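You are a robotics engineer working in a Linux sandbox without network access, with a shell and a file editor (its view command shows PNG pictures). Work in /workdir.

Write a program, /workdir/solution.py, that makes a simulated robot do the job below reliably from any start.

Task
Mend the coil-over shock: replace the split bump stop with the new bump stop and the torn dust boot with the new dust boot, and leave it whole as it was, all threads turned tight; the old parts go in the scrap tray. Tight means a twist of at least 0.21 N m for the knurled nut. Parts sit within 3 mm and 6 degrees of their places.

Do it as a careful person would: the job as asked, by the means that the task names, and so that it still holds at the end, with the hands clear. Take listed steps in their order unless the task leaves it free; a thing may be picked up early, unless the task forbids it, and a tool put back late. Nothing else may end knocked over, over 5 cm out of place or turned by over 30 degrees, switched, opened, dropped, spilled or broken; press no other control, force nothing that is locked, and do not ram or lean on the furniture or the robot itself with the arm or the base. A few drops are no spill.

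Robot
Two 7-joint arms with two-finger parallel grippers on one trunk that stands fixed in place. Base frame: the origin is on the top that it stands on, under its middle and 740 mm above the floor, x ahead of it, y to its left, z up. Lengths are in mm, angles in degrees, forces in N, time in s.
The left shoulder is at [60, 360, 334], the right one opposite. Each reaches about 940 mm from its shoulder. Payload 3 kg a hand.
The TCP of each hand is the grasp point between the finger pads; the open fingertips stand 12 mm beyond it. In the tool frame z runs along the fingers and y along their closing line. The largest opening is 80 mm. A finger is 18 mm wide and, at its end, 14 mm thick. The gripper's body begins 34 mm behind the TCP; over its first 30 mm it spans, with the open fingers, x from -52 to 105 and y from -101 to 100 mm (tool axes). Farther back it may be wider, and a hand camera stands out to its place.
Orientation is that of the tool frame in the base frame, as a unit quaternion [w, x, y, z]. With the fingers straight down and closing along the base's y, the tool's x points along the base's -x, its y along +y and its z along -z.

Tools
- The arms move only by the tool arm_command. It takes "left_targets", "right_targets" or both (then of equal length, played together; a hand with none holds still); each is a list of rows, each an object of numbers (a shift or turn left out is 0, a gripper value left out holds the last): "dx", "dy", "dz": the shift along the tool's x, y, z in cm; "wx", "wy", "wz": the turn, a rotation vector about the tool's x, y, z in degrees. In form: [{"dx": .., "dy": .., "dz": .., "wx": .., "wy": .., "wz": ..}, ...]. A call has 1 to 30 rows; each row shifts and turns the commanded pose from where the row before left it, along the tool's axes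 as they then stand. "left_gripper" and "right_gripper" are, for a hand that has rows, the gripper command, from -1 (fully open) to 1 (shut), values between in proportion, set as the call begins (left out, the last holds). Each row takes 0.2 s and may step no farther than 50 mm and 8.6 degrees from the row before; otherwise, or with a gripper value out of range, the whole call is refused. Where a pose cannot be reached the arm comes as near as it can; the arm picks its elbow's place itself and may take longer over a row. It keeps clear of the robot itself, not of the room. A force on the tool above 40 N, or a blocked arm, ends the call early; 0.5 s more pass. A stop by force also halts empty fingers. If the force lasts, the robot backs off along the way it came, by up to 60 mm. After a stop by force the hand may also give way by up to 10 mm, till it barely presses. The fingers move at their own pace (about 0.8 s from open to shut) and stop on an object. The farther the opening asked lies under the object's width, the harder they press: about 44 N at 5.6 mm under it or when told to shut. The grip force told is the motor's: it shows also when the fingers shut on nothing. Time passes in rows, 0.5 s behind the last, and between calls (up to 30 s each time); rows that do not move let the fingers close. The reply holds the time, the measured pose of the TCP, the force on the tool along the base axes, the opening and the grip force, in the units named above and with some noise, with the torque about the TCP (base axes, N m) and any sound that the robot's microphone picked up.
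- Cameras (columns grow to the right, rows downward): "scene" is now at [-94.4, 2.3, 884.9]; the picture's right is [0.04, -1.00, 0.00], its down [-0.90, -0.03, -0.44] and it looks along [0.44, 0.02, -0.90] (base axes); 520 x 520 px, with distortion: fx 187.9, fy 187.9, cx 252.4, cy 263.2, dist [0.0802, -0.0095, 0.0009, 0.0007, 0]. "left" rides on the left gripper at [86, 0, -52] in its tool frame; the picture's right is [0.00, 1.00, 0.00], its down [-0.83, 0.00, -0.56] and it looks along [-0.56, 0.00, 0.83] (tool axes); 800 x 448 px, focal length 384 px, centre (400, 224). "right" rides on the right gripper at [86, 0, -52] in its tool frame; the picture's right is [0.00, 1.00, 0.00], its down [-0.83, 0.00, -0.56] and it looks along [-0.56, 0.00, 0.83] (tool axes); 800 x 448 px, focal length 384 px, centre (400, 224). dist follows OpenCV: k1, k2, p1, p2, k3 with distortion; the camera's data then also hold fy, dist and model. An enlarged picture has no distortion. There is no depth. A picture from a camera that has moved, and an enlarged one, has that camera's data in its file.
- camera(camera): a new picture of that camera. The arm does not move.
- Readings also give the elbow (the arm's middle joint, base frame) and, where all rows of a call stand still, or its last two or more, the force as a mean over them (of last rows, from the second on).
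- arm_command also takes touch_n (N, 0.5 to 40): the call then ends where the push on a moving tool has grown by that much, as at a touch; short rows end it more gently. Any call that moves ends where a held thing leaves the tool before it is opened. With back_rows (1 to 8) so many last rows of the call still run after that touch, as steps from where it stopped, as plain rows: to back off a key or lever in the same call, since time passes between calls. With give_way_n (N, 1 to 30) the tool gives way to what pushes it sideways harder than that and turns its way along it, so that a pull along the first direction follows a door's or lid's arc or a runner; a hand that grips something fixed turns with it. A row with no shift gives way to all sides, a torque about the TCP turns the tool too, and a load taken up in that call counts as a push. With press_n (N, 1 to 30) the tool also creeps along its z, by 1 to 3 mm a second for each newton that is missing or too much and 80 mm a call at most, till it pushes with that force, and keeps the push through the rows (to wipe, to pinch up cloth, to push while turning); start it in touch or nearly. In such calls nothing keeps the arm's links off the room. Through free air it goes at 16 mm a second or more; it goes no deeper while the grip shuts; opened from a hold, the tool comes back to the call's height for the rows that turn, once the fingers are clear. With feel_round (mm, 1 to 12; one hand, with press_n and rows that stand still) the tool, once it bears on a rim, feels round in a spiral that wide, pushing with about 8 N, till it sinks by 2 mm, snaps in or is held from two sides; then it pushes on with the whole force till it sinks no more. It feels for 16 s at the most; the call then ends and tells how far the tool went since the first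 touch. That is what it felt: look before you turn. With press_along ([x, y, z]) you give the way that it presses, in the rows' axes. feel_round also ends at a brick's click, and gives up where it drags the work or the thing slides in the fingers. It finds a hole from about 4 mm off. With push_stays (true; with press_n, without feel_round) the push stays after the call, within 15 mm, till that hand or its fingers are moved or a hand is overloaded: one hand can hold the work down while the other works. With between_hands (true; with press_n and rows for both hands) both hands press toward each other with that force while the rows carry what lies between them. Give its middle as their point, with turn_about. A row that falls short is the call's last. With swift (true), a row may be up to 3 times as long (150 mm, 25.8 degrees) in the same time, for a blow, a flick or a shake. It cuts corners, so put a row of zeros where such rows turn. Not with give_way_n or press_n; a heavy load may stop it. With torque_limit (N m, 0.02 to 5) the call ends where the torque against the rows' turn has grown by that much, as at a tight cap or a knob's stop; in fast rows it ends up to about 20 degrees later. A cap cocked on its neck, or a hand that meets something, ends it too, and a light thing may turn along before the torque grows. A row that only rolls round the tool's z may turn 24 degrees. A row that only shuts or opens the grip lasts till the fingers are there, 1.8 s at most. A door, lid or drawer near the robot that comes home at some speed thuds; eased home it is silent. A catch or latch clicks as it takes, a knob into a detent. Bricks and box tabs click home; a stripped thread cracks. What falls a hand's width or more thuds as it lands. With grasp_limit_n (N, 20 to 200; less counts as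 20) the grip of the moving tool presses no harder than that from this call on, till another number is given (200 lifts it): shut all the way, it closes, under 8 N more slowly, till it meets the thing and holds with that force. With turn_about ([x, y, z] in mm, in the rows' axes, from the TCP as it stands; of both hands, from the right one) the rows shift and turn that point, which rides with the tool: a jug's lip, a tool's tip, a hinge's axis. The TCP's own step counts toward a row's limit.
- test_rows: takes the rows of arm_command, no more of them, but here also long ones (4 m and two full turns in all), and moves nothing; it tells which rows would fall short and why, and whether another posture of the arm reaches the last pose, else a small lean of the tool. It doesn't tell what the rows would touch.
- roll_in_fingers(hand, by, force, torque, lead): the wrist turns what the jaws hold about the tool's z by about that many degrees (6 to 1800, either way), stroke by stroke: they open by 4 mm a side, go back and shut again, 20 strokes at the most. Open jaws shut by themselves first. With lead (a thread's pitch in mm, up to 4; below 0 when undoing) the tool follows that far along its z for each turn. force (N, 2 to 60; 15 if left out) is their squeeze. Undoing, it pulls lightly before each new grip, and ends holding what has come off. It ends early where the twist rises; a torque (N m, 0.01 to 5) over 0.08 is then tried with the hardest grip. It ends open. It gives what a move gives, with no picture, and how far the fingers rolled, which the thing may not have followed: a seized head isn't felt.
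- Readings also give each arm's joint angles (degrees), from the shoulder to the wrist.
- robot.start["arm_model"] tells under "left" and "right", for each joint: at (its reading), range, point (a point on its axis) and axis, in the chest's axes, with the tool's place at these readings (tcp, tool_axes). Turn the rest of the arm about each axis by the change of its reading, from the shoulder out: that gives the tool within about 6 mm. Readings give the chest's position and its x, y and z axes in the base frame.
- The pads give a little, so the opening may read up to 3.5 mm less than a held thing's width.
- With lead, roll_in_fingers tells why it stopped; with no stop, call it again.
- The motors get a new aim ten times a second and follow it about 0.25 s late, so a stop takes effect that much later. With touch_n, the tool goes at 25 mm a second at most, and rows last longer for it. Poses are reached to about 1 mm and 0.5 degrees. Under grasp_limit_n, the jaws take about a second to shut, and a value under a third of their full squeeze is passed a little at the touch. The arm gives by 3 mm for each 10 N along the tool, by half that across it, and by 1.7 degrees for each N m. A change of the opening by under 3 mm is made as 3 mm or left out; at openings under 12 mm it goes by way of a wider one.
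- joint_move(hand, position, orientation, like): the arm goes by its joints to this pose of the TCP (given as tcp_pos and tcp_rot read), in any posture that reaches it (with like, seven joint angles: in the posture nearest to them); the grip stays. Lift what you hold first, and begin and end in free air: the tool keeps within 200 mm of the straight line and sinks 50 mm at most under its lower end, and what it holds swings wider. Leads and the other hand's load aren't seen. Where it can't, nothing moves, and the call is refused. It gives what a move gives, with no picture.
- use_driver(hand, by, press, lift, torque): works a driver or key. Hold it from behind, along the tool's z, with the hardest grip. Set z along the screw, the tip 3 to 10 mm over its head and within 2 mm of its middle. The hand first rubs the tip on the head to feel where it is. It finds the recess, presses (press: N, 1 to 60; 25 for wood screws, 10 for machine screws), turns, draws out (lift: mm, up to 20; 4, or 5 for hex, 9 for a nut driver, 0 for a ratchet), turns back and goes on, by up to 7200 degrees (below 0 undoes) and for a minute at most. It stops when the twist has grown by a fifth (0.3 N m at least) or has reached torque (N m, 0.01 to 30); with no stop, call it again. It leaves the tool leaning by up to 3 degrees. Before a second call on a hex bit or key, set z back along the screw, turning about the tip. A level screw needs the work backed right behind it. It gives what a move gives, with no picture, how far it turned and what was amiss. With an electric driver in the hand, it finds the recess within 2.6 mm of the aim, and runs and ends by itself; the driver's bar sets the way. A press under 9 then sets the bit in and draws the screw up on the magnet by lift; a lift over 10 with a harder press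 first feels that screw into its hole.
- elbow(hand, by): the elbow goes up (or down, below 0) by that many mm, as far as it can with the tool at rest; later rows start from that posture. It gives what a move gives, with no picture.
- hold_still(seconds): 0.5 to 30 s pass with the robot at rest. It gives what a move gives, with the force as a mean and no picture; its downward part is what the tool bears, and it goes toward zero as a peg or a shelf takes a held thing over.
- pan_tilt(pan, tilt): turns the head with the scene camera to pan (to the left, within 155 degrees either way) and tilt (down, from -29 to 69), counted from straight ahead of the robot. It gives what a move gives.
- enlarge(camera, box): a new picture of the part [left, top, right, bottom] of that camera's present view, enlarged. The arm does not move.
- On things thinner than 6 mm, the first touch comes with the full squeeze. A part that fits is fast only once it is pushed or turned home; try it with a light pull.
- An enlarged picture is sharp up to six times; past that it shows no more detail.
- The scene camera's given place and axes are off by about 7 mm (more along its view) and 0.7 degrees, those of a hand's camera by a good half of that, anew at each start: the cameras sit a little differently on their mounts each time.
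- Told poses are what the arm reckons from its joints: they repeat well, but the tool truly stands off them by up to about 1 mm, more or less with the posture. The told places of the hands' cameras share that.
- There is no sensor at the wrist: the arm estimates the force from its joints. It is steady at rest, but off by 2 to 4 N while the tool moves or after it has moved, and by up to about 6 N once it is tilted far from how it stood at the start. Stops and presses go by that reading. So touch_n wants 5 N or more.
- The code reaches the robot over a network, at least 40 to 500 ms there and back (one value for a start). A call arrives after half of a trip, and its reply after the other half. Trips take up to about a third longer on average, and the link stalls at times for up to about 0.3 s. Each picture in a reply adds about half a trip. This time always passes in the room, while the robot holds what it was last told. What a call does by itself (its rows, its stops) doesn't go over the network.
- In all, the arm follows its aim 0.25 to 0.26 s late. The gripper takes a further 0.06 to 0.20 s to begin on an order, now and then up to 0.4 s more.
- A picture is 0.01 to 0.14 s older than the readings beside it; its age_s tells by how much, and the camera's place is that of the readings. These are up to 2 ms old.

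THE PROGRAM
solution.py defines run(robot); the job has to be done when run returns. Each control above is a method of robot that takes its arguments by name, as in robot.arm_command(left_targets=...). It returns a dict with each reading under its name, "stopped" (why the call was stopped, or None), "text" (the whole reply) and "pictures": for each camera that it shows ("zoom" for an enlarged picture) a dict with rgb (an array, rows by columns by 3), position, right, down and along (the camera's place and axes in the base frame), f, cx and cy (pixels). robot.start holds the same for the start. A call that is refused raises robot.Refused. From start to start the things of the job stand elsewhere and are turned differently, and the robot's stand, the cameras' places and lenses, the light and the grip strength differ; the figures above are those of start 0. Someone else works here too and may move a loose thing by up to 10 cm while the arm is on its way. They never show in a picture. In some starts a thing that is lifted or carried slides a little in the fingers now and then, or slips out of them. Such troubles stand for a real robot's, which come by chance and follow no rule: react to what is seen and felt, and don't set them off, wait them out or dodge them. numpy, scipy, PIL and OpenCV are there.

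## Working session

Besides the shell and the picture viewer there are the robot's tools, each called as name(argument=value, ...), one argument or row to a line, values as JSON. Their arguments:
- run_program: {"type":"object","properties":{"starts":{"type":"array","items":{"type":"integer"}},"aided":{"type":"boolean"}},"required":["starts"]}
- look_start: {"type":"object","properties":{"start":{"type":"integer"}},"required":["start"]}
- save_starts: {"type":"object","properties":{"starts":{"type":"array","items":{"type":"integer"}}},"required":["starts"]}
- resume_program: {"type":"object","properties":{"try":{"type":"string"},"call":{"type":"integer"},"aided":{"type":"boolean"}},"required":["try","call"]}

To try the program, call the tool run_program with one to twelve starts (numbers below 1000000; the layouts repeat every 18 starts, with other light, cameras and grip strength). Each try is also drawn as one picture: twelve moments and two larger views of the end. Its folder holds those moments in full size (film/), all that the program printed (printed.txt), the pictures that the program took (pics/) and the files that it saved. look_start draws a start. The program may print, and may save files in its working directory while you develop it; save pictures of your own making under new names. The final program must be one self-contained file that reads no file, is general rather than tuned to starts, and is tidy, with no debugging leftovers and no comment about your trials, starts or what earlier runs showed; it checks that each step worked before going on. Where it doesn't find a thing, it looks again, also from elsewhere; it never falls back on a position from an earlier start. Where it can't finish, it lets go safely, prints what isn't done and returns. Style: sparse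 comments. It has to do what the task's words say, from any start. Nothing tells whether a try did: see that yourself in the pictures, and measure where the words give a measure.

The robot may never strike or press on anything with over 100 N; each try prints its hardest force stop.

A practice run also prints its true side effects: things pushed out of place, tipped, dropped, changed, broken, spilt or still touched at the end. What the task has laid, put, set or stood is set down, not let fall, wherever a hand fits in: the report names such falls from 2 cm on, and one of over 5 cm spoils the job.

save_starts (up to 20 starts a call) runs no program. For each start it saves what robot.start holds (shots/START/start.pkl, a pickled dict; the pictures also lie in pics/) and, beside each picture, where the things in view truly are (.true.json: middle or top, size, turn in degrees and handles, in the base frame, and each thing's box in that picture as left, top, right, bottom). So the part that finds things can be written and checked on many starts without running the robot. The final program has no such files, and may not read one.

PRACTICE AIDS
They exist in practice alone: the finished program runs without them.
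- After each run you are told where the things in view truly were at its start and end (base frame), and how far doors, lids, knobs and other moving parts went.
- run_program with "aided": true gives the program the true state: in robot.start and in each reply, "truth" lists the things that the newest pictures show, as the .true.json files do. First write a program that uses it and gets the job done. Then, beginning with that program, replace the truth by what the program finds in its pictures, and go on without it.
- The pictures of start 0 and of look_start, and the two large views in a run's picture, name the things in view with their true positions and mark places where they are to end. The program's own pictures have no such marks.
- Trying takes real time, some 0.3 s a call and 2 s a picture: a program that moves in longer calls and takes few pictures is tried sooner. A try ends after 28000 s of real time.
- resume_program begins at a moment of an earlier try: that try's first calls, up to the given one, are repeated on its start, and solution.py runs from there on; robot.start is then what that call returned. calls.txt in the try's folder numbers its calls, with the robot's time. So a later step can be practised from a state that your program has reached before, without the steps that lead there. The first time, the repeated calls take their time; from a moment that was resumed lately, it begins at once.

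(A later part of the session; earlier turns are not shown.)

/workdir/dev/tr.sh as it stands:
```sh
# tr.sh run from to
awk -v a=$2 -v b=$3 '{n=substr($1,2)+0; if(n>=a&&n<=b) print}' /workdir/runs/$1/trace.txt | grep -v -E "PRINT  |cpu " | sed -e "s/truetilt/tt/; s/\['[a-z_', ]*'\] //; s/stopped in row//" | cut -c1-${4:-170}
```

run_program(
  starts=[57,59,62,64,66,70,69,54,56,58,63,67],
  aided=true,
)

```text
start 57: the program ran to its end; ended at 782 s after 475 calls; force stops 0; side effects: none; picture: runs/039_start57/film.png
truly, at the start (base frame, mm): new bump stop middle [277.0, -269.0, 13.0], turned -158.0 degrees; new dust boot middle [132.0, -65.0, 44.0], turned -141.0 degrees; coil spring middle [330.0, 0.0, 114.0], turned -90.0 degrees; spring top cap middle [330.0, 0.0, 169.0], turned -90.0 degrees; knurled nut middle [330.0, 0.0, 188.0], turned -90.0 degrees; torn dust boot middle [330.0, 0.0, 106.0], turned -90.0 degrees; w scrap top [296.0, 263.0, 4.0], turned -102.0 degrees; leaflet middle [587.0, -244.0, 133.0], turned -84.0 degrees
truly, at the end (base frame, mm): new dust boot middle [330.0, 0.0, 106.0], turned -139.0 degrees; coil spring middle [330.0, -1.0, 114.0], turned -89.0 degrees; spring top cap middle [330.0, -1.0, 168.0], turned -102.0 degrees; knurled nut middle [330.0, 0.0, 187.0], turned -66.0 degrees; split bump stop middle [297.0, 264.0, 17.0], turned -80.0 degrees; torn dust boot middle [252.0, 228.0, 48.0], turned -90.0 degrees
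[328] Trying again to fit the spring top cap: it slipped out of the fingers
[475] Done: the shock has its new bump stop and dust boot, and the old ones are in the scrap tray.
[475] calls 475 robot s 779.7 cpu s 39

start 59: the program ran to its end; ended at 909 s after 520 calls; force stops 0; side effects: none; picture: runs/039_start59/film.png
truly, at the start (base frame, mm): new bump stop middle [214.0, -341.0, 13.0], turned -20.0 degrees; new dust boot middle [311.0, -220.0, 44.0], turned -64.0 degrees; coil spring middle [280.0, -50.0, 114.0], turned -90.0 degrees; spring top cap middle [280.0, -50.0, 169.0], turned -90.0 degrees; knurled nut middle [280.0, -50.0, 188.0], turned -90.0 degrees; torn dust boot middle [280.0, -50.0, 106.0], turned -90.0 degrees; w scrap top [225.0, 117.0, 4.0], turned -54.0 degrees; leaflet middle [525.0, -234.0, 133.0], turned -100.0 degrees
truly, at the end (base frame, mm): new dust boot middle [281.0, -50.0, 106.0], turned -68.0 degrees; coil spring middle [280.0, -51.0, 114.0], turned 18.0 degrees; spring top cap middle [280.0, -50.0, 168.0], turned -91.0 degrees; knurled nut middle [280.0, -50.0, 187.0], turned 129.0 degrees; split bump stop middle [226.0, 117.0, 17.0], turned -94.0 degrees; torn dust boot middle [172.0, 133.0, 48.0], turned -108.0 degrees; w scrap top [225.0, 117.0, 4.0], turned -54.0 degrees
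[262] Trying again to fit the new dust boot: it slipped out of the fingers
[323]    [323] heard: thud
[325] Trying again to fit the coil spring: it slipped out of the fingers
[520] Done: the shock has its new bump stop and dust boot, and the old ones are in the scrap tray.
[520] calls 520 robot s 905.8 cpu s 78

start 62: the program ran to its end; ended at 818 s after 522 calls; force stops 0; side effects: none; picture: runs/039_start62/film.png
truly, at the start (base frame, mm): new bump stop middle [426.0, -296.0, 13.0], turned -108.0 degrees; new dust boot middle [376.0, -146.0, 44.0], turned 48.0 degrees; coil spring middle [330.0, 0.0, 114.0], turned -90.0 degrees; spring top cap middle [330.0, 0.0, 169.0], turned -90.0 degrees; knurled nut middle [330.0, 0.0, 188.0], turned -90.0 degrees; torn dust boot middle [330.0, 0.0, 106.0], turned -90.0 degrees; w scrap top [362.0, 304.0, 4.0], turned -108.0 degrees; leaflet middle [586.0, -95.0, 133.0], turned -93.0 degrees; scrap tray middle [362.0, 304.0, 18.0], turned -108.0 degrees
truly, at the end (base frame, mm): new dust boot middle [330.0, 0.0, 106.0], turned 48.0 degrees; coil spring middle [330.0, 0.0, 114.0], turned -90.0 degrees; spring top cap middle [330.0, 0.0, 168.0], turned -11.0 degrees; knurled nut middle [330.0, 0.0, 187.0], turned 79.0 degrees; split bump stop middle [379.0, 356.0, 17.0], turned -55.0 degrees; torn dust boot middle [312.0, 274.0, 44.0], turned -20.0 degrees
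[125]    [125] heard: thud
[127] Trying again to take off the spring top cap: it slipped out of the fingers
[177]    [177] heard: thud, thud
[179] Trying again to put the torn dust boot in the scrap tray: it slipped out of the fingers
[249] Trying again to fit the new bump stop: it slipped out of the fingers
[400] Trying again to screw the knurled nut tight: it slipped out of the fingers
[522] Done: the shock has its new bump stop and dust boot, and the old ones are in the scrap tray.
[522] calls 522 robot s 815.1 cpu s 72

start 64: the program ran to its end; ended at 1039 s after 636 calls; force stops 0; side effects: none; picture: runs/039_start64/film.png
truly, at the start (base frame, mm): new bump stop middle [322.0, -408.0, 13.0], turned 90.0 degrees; new dust boot middle [311.0, -123.0, 44.0], turned 152.0 degrees; coil spring middle [330.0, 0.0, 114.0], turned -90.0 degrees; spring top cap middle [330.0, 0.0, 169.0], turned -90.0 degrees; knurled nut middle [330.0, 0.0, 188.0], turned -90.0 degrees; torn dust boot middle [330.0, 0.0, 106.0], turned -90.0 degrees; w scrap top [256.0, 235.0, 4.0], turned -60.0 degrees; leaflet middle [536.0, -269.0, 133.0], turned -102.0 degrees
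truly, at the end (base frame, mm): new dust boot middle [330.0, 0.0, 106.0], turned -104.0 degrees; coil spring middle [329.0, -1.0, 114.0], turned -4.0 degrees; spring top cap middle [330.0, 0.0, 168.0], turned 119.0 degrees; knurled nut middle [330.0, 0.0, 187.0], turned 117.0 degrees; split bump stop middle [313.0, 238.0, 17.0], turned -177.0 degrees; torn dust boot middle [254.0, 246.0, 30.0], turned 17.0 degrees; w scrap top [254.0, 240.0, 4.0], turned -61.0 degrees
[154]    [154] heard: thud
[158] Trying again to take off the coil spring: it slipped out of the fingers
[238]    [238] heard: thud
[240] Trying again to put the torn dust boot in the scrap tray: it slipped out of the fingers
[362]    [362] heard: thud
[364] Trying again to fit the new dust boot: it slipped out of the fingers
[470] Trying again to fit the spring top cap: it slipped out of the fingers
[511]    [511] heard: thud
[513] Trying again to screw the knurled nut tight: it slipped out of the fingers
[636] Done: the shock has its new bump stop and dust boot, and the old ones are in the scrap tray.
[636] calls 636 robot s 1037.3 cpu s 133

start 66: the program ran to its end; ended at 1126 s after 543 calls; force stops 0; side effects: none; picture: runs/039_start66/film.png
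truly, at the start (base frame, mm): new bump stop middle [293.0, -82.0, 13.0], turned 116.0 degrees; new dust boot middle [151.0, 28.0, 44.0], turned 71.0 degrees; coil spring middle [330.0, 100.0, 114.0], turned -90.0 degrees; spring top cap middle [330.0, 100.0, 169.0], turned -90.0 degrees; knurled nut middle [330.0, 100.0, 188.0], turned -90.0 degrees; torn dust boot middle [330.0, 100.0, 106.0], turned -90.0 degrees; w scrap top [387.0, 397.0, 4.0], turned -105.0 degrees; leaflet middle [603.0, -7.0, 133.0], turned -89.0 degrees; scrap tray middle [387.0, 397.0, 18.0], turned -105.0 degrees
truly, at the end (base frame, mm): new dust boot middle [331.0, 100.0, 106.0], turned 70.0 degrees; coil spring middle [330.0, 100.0, 114.0], turned -91.0 degrees; spring top cap middle [330.0, 100.0, 168.0], turned -94.0 degrees; knurled nut middle [330.0, 100.0, 187.0], turned 99.0 degrees; split bump stop middle [409.0, 391.0, 17.0], turned -1.0 degrees; torn dust boot middle [344.0, 363.0, 48.0], turned -75.0 degrees
[107]    [107] heard: thud
[109] Trying again to take off the knurled nut: it slipped out of the fingers
[148] Trying again to take off the knurled nut: it is not where it was
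[288]    [288] heard: thud
[290] Trying again to fit the new bump stop: it slipped out of the fingers
[543] Done: the shock has its new bump stop and dust boot, and the old ones are in the scrap tray.
[543] calls 543 robot s 1119.5 cpu s 72

start 70: the program ran to its end; ended at 813 s after 515 calls; force stops 0; side effects: none; picture: runs/039_start70/film.png
truly, at the start (base frame, mm): new bump stop middle [343.0, -176.0, 13.0], turned 133.0 degrees; new dust boot middle [207.0, -240.0, 44.0], turned 157.0 degrees; coil spring middle [280.0, -150.0, 114.0], turned -90.0 degrees; spring top cap middle [280.0, -150.0, 169.0], turned -90.0 degrees; knurled nut middle [280.0, -150.0, 188.0], turned -90.0 degrees; torn dust boot middle [280.0, -150.0, 106.0], turned -90.0 degrees; w scrap top [175.0, 139.0, 4.0], turned -83.0 degrees; leaflet middle [528.0, -373.0, 133.0], turned -99.0 degrees
truly, at the end (base frame, mm): new dust boot middle [281.0, -149.0, 106.0], turned -46.0 degrees; coil spring middle [281.0, -150.0, 114.0], turned -91.0 degrees; spring top cap middle [280.0, -150.0, 168.0], turned -91.0 degrees; knurled nut middle [280.0, -150.0, 187.0], turned -19.0 degrees; split bump stop middle [200.0, 142.0, 17.0], turned -31.0 degrees; torn dust boot middle [148.0, 97.0, 48.0], turned -105.0 degrees; w scrap top [175.0, 140.0, 4.0], turned -83.0 degrees; leaflet middle [528.0, -373.0, 133.0], turned -99.0 degrees
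[217]    [217] heard: thud
[219] Trying again to put the split bump stop in the scrap tray: it slipped out of the fingers
[515] Done: the shock has its new bump stop and dust boot, and the old ones are in the scrap tray.
[515] calls 515 robot s 811.5 cpu s 97

start 69: the program ran to its end; ended at 813 s after 540 calls; force stops 0; side effects: none; picture: runs/039_start69/film.png
truly, at the start (base frame, mm): new bump stop middle [248.0, -112.0, 13.0], turned -60.0 degrees; new dust boot middle [464.0, 35.0, 44.0], turned -88.0 degrees; coil spring middle [280.0, 0.0, 114.0], turned -90.0 degrees; spring top cap middle [280.0, 0.0, 169.0], turned -90.0 degrees; knurled nut middle [280.0, 0.0, 188.0], turned -90.0 degrees; torn dust boot middle [280.0, 0.0, 106.0], turned -90.0 degrees; w scrap top [191.0, 193.0, 4.0], turned -118.0 degrees; leaflet middle [551.0, -252.0, 133.0], turned -89.0 degrees
truly, at the end (base frame, mm): new dust boot middle [280.0, 0.0, 105.0], turned -90.0 degrees; coil spring middle [279.0, 0.0, 114.0], turned -90.0 degrees; spring top cap middle [280.0, 1.0, 168.0], turned -113.0 degrees; knurled nut middle [280.0, 0.0, 187.0], turned -30.0 degrees; split bump stop middle [242.0, 197.0, 17.0], turned -117.0 degrees; torn dust boot middle [169.0, 156.0, 48.0], turned -119.0 degrees; w scrap top [191.0, 193.0, 4.0], turned -118.0 degrees
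[129]    [129] heard: thud
[131] Trying again to take off the spring top cap: it slipped out of the fingers
[231] Trying again to fit the new bump stop: it slipped out of the fingers
[378] Trying again to screw the knurled nut tight: it slipped out of the fingers
[408] Trying again to screw the knurled nut tight: it does not lift
[412] Trying again to screw the knurled nut tight: it slipped out of the fingers
[540] Done: the shock has its new bump stop and dust boot, and the old ones are in the scrap tray.
[540] calls 540 robot s 811.4 cpu s 74

start 54: the program ran to its end; ended at 1277 s after 761 calls; force stops 0; side effects: none; picture: runs/039_start54/film.png
truly, at the start (base frame, mm): new bump stop middle [294.0, -146.0, 13.0], turned 115.0 degrees; new dust boot middle [152.0, -3.0, 44.0], turned -106.0 degrees; coil spring middle [280.0, -50.0, 114.0], turned -90.0 degrees; spring top cap middle [280.0, -50.0, 169.0], turned -90.0 degrees; knurled nut middle [280.0, -50.0, 188.0], turned -90.0 degrees; w scrap top [242.0, 172.0, 4.0], turned -52.0 degrees; leaflet middle [517.0, -319.0, 133.0], turned -98.0 degrees
truly, at the end (base frame, mm): new dust boot middle [280.0, -51.0, 106.0], turned -106.0 degrees; coil spring middle [279.0, -50.0, 114.0], turned -91.0 degrees; spring top cap middle [280.0, -50.0, 168.0], turned -89.0 degrees; knurled nut middle [280.0, -50.0, 187.0], turned -66.0 degrees; split bump stop middle [262.0, 187.0, 17.0], turned -75.0 degrees; torn dust boot middle [195.0, 184.0, 48.0], turned -116.0 degrees; w scrap top [242.0, 172.0, 4.0], turned -52.0 degrees
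[183] Trying again to put the torn dust boot in the scrap tray: it slipped out of the fingers
[246] Trying again to fit the new bump stop: it slipped out of the fingers
[761] Done: the shock has its new bump stop and dust boot, and the old ones are in the scrap tray.
[761] calls 761 robot s 1272.7 cpu s 74

start 56: the program ran to its end; ended at 889 s after 470 calls; force stops 0; side effects: none; picture: runs/039_start56/film.png
truly, at the start (base frame, mm): new bump stop middle [294.0, -158.0, 13.0], turned -107.0 degrees; new dust boot middle [258.0, -394.0, 44.0], turned 56.0 degrees; coil spring middle [230.0, -50.0, 114.0], turned -90.0 degrees; spring top cap middle [230.0, -50.0, 169.0], turned -90.0 degrees; knurled nut middle [230.0, -50.0, 188.0], turned -90.0 degrees; torn dust boot middle [230.0, -50.0, 106.0], turned -90.0 degrees; w scrap top [327.0, 198.0, 4.0], turned -57.0 degrees; leaflet middle [469.0, -224.0, 133.0], turned -83.0 degrees
truly, at the end (base frame, mm): new bump stop middle [230.0, -49.0, 125.0], turned 118.0 degrees; new dust boot middle [118.0, -228.0, 26.0], turned 2.0 degrees; coil spring middle [349.0, 41.0, 49.0], turned -100.0 degrees; spring top cap middle [426.0, 85.0, 11.0], turned 170.0 degrees; knurled nut middle [410.0, 339.0, 8.0], turned 122.0 degrees; split bump stop middle [347.0, 210.0, 17.0], turned -86.0 degrees; torn dust boot middle [280.0, 216.0, 48.0], turned -91.0 degrees; w scrap top [327.0, 198.0, 4.0], turned -57.0 degrees
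[344]    [344] heard: thud
[346] Trying again to fit the new dust boot: it slipped out of the fingers
[370] Trying again to fit the new dust boot: the hand fell short
[378] Trying again to fit the new dust boot: it is not where it was
[413] Trying again to fit the new dust boot: the hand fell short
[421] Trying again to fit the new dust boot: it is not where it was
[467] Stopped: could not find the new dust boot. Not done: fit the new dust boot; fit the coil spring; fit the spring top cap; screw the knurled nut tight; look into the scrap tray; check that the torn dust bo
[470] calls 470 robot s 888.5 cpu s 166

start 58: the program ran to its end; ended at 930 s after 531 calls; force stops 0; side effects: none; picture: runs/039_start58/film.png
truly, at the start (base frame, mm): new bump stop middle [457.0, 63.0, 13.0], turned 19.0 degrees; new dust boot middle [278.0, -192.0, 44.0], turned -31.0 degrees; coil spring middle [330.0, 0.0, 114.0], turned -90.0 degrees; spring top cap middle [330.0, 0.0, 169.0], turned -90.0 degrees; knurled nut middle [330.0, 0.0, 188.0], turned -90.0 degrees; torn dust boot middle [330.0, 0.0, 106.0], turned -90.0 degrees; w scrap top [433.0, 284.0, 4.0], turned -120.0 degrees; leaflet middle [601.0, -142.0, 133.0], turned -90.0 degrees
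truly, at the end (base frame, mm): new dust boot middle [330.0, 0.0, 105.0], turned -32.0 degrees; coil spring middle [330.0, 0.0, 114.0], turned -91.0 degrees; spring top cap middle [330.0, 0.0, 168.0], turned -91.0 degrees; knurled nut middle [330.0, 0.0, 187.0], turned -47.0 degrees; split bump stop middle [454.0, 272.0, 17.0], turned -9.0 degrees; torn dust boot middle [388.0, 262.0, 48.0], turned -54.0 degrees
[289] Trying again to fit the new dust boot: it slipped out of the fingers
[531] Done: the shock has its new bump stop and dust boot, and the old ones are in the scrap tray.
[531] calls 531 robot s 925.0 cpu s 58

start 63: the program ran to its end; ended at 1012 s after 520 calls; force stops 0; side effects: none; picture: runs/039_start63/film.png
truly, at the start (base frame, mm): new bump stop middle [465.0, -147.0, 13.0], turned -26.0 degrees; new dust boot middle [340.0, -341.0, 44.0], turned -3.0 degrees; coil spring middle [330.0, -100.0, 114.0], turned -90.0 degrees; spring top cap middle [330.0, -100.0, 169.0], turned -90.0 degrees; knurled nut middle [330.0, -100.0, 188.0], turned -90.0 degrees; torn dust boot middle [330.0, -100.0, 106.0], turned -90.0 degrees; w scrap top [271.0, 207.0, 4.0], turned -100.0 degrees; leaflet middle [614.0, -350.0, 133.0], turned -90.0 degrees
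truly, at the end (base frame, mm): new dust boot middle [330.0, -100.0, 105.0], turned -5.0 degrees; coil spring middle [330.0, -99.0, 114.0], turned -89.0 degrees; spring top cap middle [330.0, -100.0, 168.0], turned 40.0 degrees; knurled nut middle [330.0, -100.0, 187.0], turned -180.0 degrees; split bump stop middle [296.0, 202.0, 17.0], turned -119.0 degrees; torn dust boot middle [234.0, 173.0, 48.0], turned -92.0 degrees; leaflet middle [614.0, -350.0, 133.0], turned -90.0 degrees
[287] Trying again to fit the new dust boot: it slipped out of the fingers
[373] Trying again to fit the spring top cap: it slipped out of the fingers
[520] Done: the shock has its new bump stop and dust boot, and the old ones are in the scrap tray.
[520] calls 520 robot s 1006.3 cpu s 58

start 67: the program ran to its end; ended at 395 s after 239 calls; force stops 0; side effects: w strut stop old was dropped, not set down; picture: runs/039_start67/film.png
truly, at the start (base frame, mm): new bump stop middle [416.0, -55.0, 13.0], turned 105.0 degrees; new dust boot middle [247.0, 119.0, 44.0], turned -6.0 degrees; coil spring middle [330.0, 50.0, 114.0], turned -90.0 degrees; spring top cap middle [330.0, 50.0, 169.0], turned -90.0 degrees; knurled nut middle [330.0, 50.0, 188.0], turned -90.0 degrees; torn dust boot middle [330.0, 50.0, 106.0], turned -90.0 degrees; w scrap top [304.0, 252.0, 4.0], turned -90.0 degrees; leaflet middle [599.0, -211.0, 133.0], turned -90.0 degrees
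truly, at the end (base frame, mm): new bump stop middle [416.0, -55.0, 13.0], turned 105.0 degrees; new dust boot middle [247.0, 119.0, 44.0], turned -6.0 degrees; coil spring middle [626.0, 132.0, 49.0], turned -139.0 degrees; spring top cap middle [496.0, 124.0, 11.0], turned 6.0 degrees; knurled nut middle [300.0, -115.0, 8.0], turned 55.0 degrees; split bump stop middle [451.0, 107.0, 16.0], turned 2.0 degrees; torn dust boot middle [275.0, 212.0, 48.0], turned -87.0 degrees; w scrap top [304.0, 253.0, 4.0], turned -90.0 degrees
[171]    [171] heard: thud
[173] Trying again to take off the coil spring: it slipped out of the fingers
[225]    [225] heard: thud
[227] Trying again to put the split bump stop in the scrap tray: it slipped out of the fingers
[235] Stopped: cannot get at the split bump stop. Not done: put the split bump stop in the scrap tray; fit the new bump stop; fit the new dust boot; fit the coil spring; fit the spring top cap; screw the knurle
[239] calls 239 robot s 394.8 cpu s 60
```

```bash
cd /workdir; ls runs | tail -3; sh dev/tr.sh 039_start56 340 425 150 | grep -v -E "see (knurled|spring top|coil|split|torn)"; echo ------; sh dev/tr.sh 039_start67 222 240 160
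```

```text
039_start67
039_start69
039_start70
[340 622s]   hold new dust boot w 40.3 [-19.39, 0.28, 20.28] lean 43.24 at [257.5, -394.3, 49.0] tilt 1 err [-0.5, -0.3, 1.0] tt 1
[342 624s]   hold new dust boot w 40.3 [-19.35, 0.25, 20.26] lean 43.22 at [257.3, -394.4, 70.1] tilt 1 err [-0.7, -0.4, 1.1] tt 1
[342 624s] put_on new dust boot
[342 624s] INJECT drop of new dust boot
[344 627s] heard: thud
[346 628s] PRINT Trying again to fit the new dust boot: it slipped out of the fingers
[348 631s] ===== fit the new dust boot
[348 631s] find new dust boot
[349 631s]   see new dust boot 0.53 OK at [117.2, -227.7, 24.7] tilt 96 err [-0.8, 0.3, -1.3] tt 95
[349 631s] pick_up new dust boot
[349 631s]   choose_grip new dust boot right [91.05, -206.07, 27.32, 131.93, 58.0] room 2.69 open 55
[349 631s] use right
[360 662s]   see new dust boot 0.4 OK at [119.5, -226.8, 23.3] tilt 94 err [1.5, 1.2, -2.7] tt 95
[360 662s]   choose_grip new dust boot right [93.48, -205.02, 25.43, 131.16, 58.0] room 3.11 open 55
[370 679s] PRINT Trying again to fit the new dust boot: the hand fell short
[372 681s] ===== fit the new dust boot
[372 681s] find new dust boot
[373 681s]   see new dust boot 0.42 OK at [116.7, -229.1, 34.6] tilt 95 err [-1.3, -1.1, 8.6] tt 95
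[373 681s] pick_up new dust boot
[373 681s]   choose_grip new dust boot right [90.73, -207.2, 36.69, 131.95, 58.0] room 0.82 open 55
[378 692s]   see new dust boot 0.39 NO at [116.9, -229.7, 29.6] tilt 95 err [-1.1, -1.7, 3.6] tt 95
[378 692s] PRINT Trying again to fit the new dust boot: it is not where it was
[380 697s] ===== fit the new dust boot
[380 697s] find new dust boot
[381 697s]   see new dust boot 0.4 NO at [116.6, -229.7, 33.4] tilt 95 err [-1.4, -1.7, 7.4] tt 95
[381 697s] inspect new dust boot
[385 703s]   see new dust boot 0.0 NO at [230.2, -50.1, 106.1] tilt 0 err [112.2, 177.9, 80.1] tt 95
[387 706s]   see new dust boot 0.01 NO at [230.3, -50.1, 104.5] tilt 0 err [112.3, 177.9, 78.5] tt 95
[388 706s]   see new dust boot 0.13 NO at [256.7, 167.9, 29.6] tilt 86 err [138.7, 395.9, 3.6] tt 95
[397 716s]   see new dust boot 0.53 OK at [116.9, -229.6, 27.4] tilt 95 err [-1.1, -1.6, 1.4] tt 95
[397 716s] sweep new dust boot
[397 716s] pick_up new dust boot
[397 716s]   choose_grip new dust boot right [90.91, -207.73, 29.53, 131.87, 58.0] room 0.42 open 55
[403 746s]   see new dust boot 0.42 OK at [117.2, -229.4, 33.2] tilt 95 err [-0.8, -1.4, 7.2] tt 95
[403 746s]   choose_grip new dust boot right [91.26, -207.49, 35.67, 131.75, 58.0] room 0.84 open 55
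[413 762s] PRINT Trying again to fit the new dust boot: the hand fell short
[415 764s] ===== fit the new dust boot
[415 764s] find new dust boot
[416 764s]   see new dust boot 0.42 OK at [116.9, -229.0, 34.6] tilt 94 err [-1.1, -1.0, 8.6] tt 95
[416 764s] pick_up new dust boot
[416 764s]   choose_grip new dust boot right [91.03, -207.05, 36.69, 131.85, 58.0] room 0.43 open 55
[421 775s]   see new dust boot 0.4 NO at [117.1, -229.4, 33.3] tilt 95 err [-0.9, -1.4, 7.3] tt 95
[421 775s] PRINT Trying again to fit the new dust boot: it is not where it was
[423 780s] ===== fit the new dust boot
[423 780s] find new dust boot
[424 780s]   see new dust boot 0.0 NO none
[424 780s] inspect new dust boot
------
[223 366s]   hold split bump stop w 31.3 [-1.52, -0.03, 3.29] lean 42.57 at [329.8, 49.5, 218.9] tilt 1 err [-0.2, -0.5, -0.1] tt 0
[223 366s] set_down split bump stop
[223 366s]   choose_tray_spot split bump stop right [326.17, 251.06, 23.48, 6.48, 29.8] room 10.32 open 43
[223 366s] INJECT drop of split bump stop
[225 372s] heard: thud
[227 375s] PRINT Trying again to put the split bump stop in the scrap tray: it slipped out of the fingers
[229 380s] ===== put the split bump stop in the scrap tray
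[229 380s] find split bump stop
[230 380s]   see split bump stop 0.0 NO none
[230 380s] inspect split bump stop
[232 382s]   see split bump stop 0.02 NO at [330.2, 49.8, 120.4] tilt 0 err [-120.8, -57.2, 104.4] tt 90
[234 385s]   see split bump stop 0.01 NO at [330.3, 49.8, 121.6] tilt 0 err [-120.7, -57.2, 105.6] tt 90
[235 385s]   see split bump stop 0.57 OK at [451.4, 106.3, 16.5] tilt 92 err [0.4, -0.7, 0.5] tt 90
[235 385s] pick_up split bump stop
[235 385s]   choose_grip split bump stop right [451.26, 108.32, 22.66, 85.83, 58.0] room -3.39 open 43
[235 385s] PRINT Stopped: cannot get at the split bump stop. Not done: put the split bump stop in the scrap tray; fit the new bump stop; fit the new dust boot; 
[235 385s] let_go 
```

```bash
cd /workdir; grep -E "=====|PRINT|set_down|INJECT" runs/039_start54/trace.txt | cut -c1-100 | tail -32; echo -----; sh dev/tr.sh 039_start69 376 430 160
```

```text
[179 336s] set_down torn dust boot
[179 336s] INJECT drop of torn dust boot
[183 344s] PRINT Trying again to put the torn dust boot in the scrap tray: it slipped out of the fin
[185 347s] ===== put the torn dust boot in the scrap tray
[196 370s] set_down torn dust boot
[201 378s]   see ['scrap', 'set_down'] new dust boot 0.68 OK at [151.9, -3.6, 43.4] tilt 0 err [-0.1
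[204 385s] stop: stopped in row 15 (right hand): the force on the tool changed by as mu | scrap/set_
[207 387s]   see ['scrap', 'set_down'] torn dust boot 0.79 OK at [195.3, 183.0, 47.5] tilt 0 err [0.
[207 387s] ===== put the split bump stop in the scrap tray
[218 408s] set_down split bump stop
[222 415s]   see ['scrap', 'set_down'] knurled nut 0.76 OK at [430.3, 39.2, 8.0] tilt 0 err [0.3, -0
[222 415s]   see ['scrap', 'set_down'] torn dust boot 0.77 OK at [195.0, 182.8, 47.4] tilt 0 err [-0
[225 422s] stop: stopped in row 14 (right hand): the force on the tool changed by as mu | scrap/set_
[228 424s]   see ['scrap', 'set_down'] split bump stop 0.7 OK at [261.4, 186.3, 17.0] tilt 0 err [-0
[228 424s] ===== fit the new bump stop
[241 452s] set_down new bump stop
[242 455s] INJECT drop of new bump stop
[246 460s] PRINT Trying again to fit the new bump stop: it slipped out of the fingers
[248 464s] ===== fit the new bump stop
[260 496s] set_down new bump stop
[265 506s]   see ['set_aside', 'set_down'] knurled nut 0.64 OK at [430.4, 39.3, 8.0] tilt 0 err [0.4
[265 506s]   see ['set_aside', 'set_down'] spring top cap 0.69 OK at [474.4, 175.3, 10.4] tilt 0 err
[265 506s]   see ['set_aside', 'set_down'] split bump stop 0.69 OK at [261.1, 186.2, 17.0] tilt 0 er
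[271 515s]   see ['set_aside', 'set_down'] new bump stop 0.69 OK at [492.2, 24.7, 13.0] tilt 0 err [
[295 562s] ===== fit the new dust boot
[325 619s] ===== fit the coil spring
[352 675s] ===== fit the spring top cap
[373 709s] ===== screw the knurled nut tight
[761 1273s] ===== check that the torn dust boot is in the scrap tray
[761 1273s] ===== check that the split bump stop is in the scrap tray
[761 1273s] PRINT Done: the shock has its new bump stop and dust boot, and the old ones are in the s
[761 1273s] PRINT calls 761 robot s 1272.7 cpu s 74
-----
[378 589s] PRINT Trying again to screw the knurled nut tight: it slipped out of the fingers
[380 593s] ===== screw the knurled nut tight
[380 593s] find knurled nut
[381 593s]   see knurled nut 0.66 OK at [383.9, 136.3, 8.0] tilt 0 err [-1.1, 0.3, 0.0] tt 0
[381 593s] pick_up knurled nut
[381 593s]   choose_grip knurled nut left [383.85, 136.27, 13.52, -24.64, 0.0] room 31.9 open 52
[383 594s]   see knurled nut 0.65 OK at [384.2, 136.0, 8.0] tilt 0 err [-0.8, 0.0, 0.0] tt 0
[383 594s]   choose_grip knurled nut left [384.17, 136.01, 13.52, -24.64, 0.0] room 31.97 open 52
[385 596s]   see knurled nut 0.73 OK at [383.3, 136.0, 8.0] tilt 0 err [-1.7, 0.0, -0.0] tt 0
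[385 596s]   choose_grip knurled nut left [383.27, 136.01, 13.5, -24.72, 0.0] room 31.83 open 52
[389 603s]   hold knurled nut w 29.7 [-0.5, -0.12, 4.97] lean 0.16 at [384.0, 134.5, 7.7] tilt 0 err [-0.0, -0.5, -0.3] tt 0
[391 604s]   hold knurled nut w 29.7 [-0.32, -0.13, 4.86] lean 0.18 at [383.5, 134.9, 33.2] tilt 0 err [-0.5, -0.1, 0.2] tt 0
[391 604s] screw_on knurled nut
[394 608s]   hold knurled nut w 29.7 [-0.27, -0.1, 4.79] lean 0.41 at [279.7, -0.5, 223.1] tilt 1 err [-0.3, 0.5, 0.1] tt 0
[396 609s]   hold knurled nut w 29.7 [-0.1, -0.08, 4.68] lean 0.53 at [279.1, 0.0, 204.8] tilt 0 err [-0.9, 0.0, 0.8] tt 0
[398 612s] stop:  6 (left hand): the force on the tool changed by as much | screw_on/lower/move
[401 618s] stop:  1 (left hand): the force on the tool changed by as much | screw_on/lift/move
[402 618s]   hold knurled nut w 29.1 [-0.27, 0.0, 12.58] lean 0.46 at [279.2, -0.2, 195.7] tilt 0 err [-0.8, -0.2, 0.7] tt 0
[403 619s] stop:  1 (left hand): the force on the tool changed by as much | screw_on/lift/move
[404 619s]   hold knurled nut w 29.1 [-0.55, -0.1, 13.98] lean -0.09 at [279.2, 0.7, 195.1] tilt 0 err [-0.8, 0.7, 0.1] tt 0
[405 621s] stop:  1 (left hand): the force on the tool changed by as much | screw_on/lift/move
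[406 621s]   hold knurled nut w 28.8 [0.47, -0.08, 14.7] lean -0.42 at [279.6, -0.2, 195.9] tilt 0 err [-0.4, -0.2, 0.9] tt 0
[407 622s] stop:  1 (left hand): the force on the tool changed by as much | screw_on/lift/move
[408 622s]   hold knurled nut w 28.8 [0.58, -0.1, 17.04] lean -0.47 at [279.4, -0.4, 195.9] tilt 0 err [-0.6, -0.4, 0.9] tt 0
[408 622s] PRINT Trying again to screw the knurled nut tight: it does not lift
[409 624s] stop:  1 (left hand): the held thing left the tool; the comman | back_off/move
[409 624s] ===== screw the knurled nut tight
[409 624s] screw_on knurled nut
[409 624s] set_down knurled nut
[409 624s]   choose_spot knurled nut left [413.87, 120.64, 25.07, -224.07, -0.47] room 41.37 open 41
[412 626s] PRINT Trying again to screw the knurled nut tight: it slipped out of the fingers
[414 632s] ===== screw the knurled nut tight
[414 632s] find knurled nut
[415 632s]   see knurled nut 0.18 NO at [254.7, 122.5, 14.8] tilt 139 err [-25.3, 122.5, -180.2] tt 0
[415 632s] inspect knurled nut
[417 638s]   see knurled nut 0.66 OK at [279.4, 0.3, 195.4] tilt 0 err [-0.6, 0.3, 0.4] tt 0
[417 638s] take_off knurled nut
[418 639s] inspect knurled nut
[419 639s]   see knurled nut 0.65 OK at [279.3, 0.2, 195.4] tilt 0 err [-0.7, 0.2, 0.4] tt 0
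[419 639s] unscrew 
[423 642s]   see knurled nut 0.68 OK at [279.3, 0.4, 195.5] tilt 0 err [-0.7, 0.4, 0.5] tt 0
[428 650s]   hold knurled nut w 29.1 [0.41, -0.04, 5.01] lean 0.38 at [279.4, -0.9, 200.3] tilt 0 err [-1.6, 0.1, 0.3] tt 0
[430 652s]   hold knurled nut w 29.1 [0.06, -0.05, 5.16] lean 0.54 at [279.2, -0.6, 213.0] tilt 1 err [-0.8, -0.6, 1.0] tt 0
[430 652s] screw_on knurled nut
```

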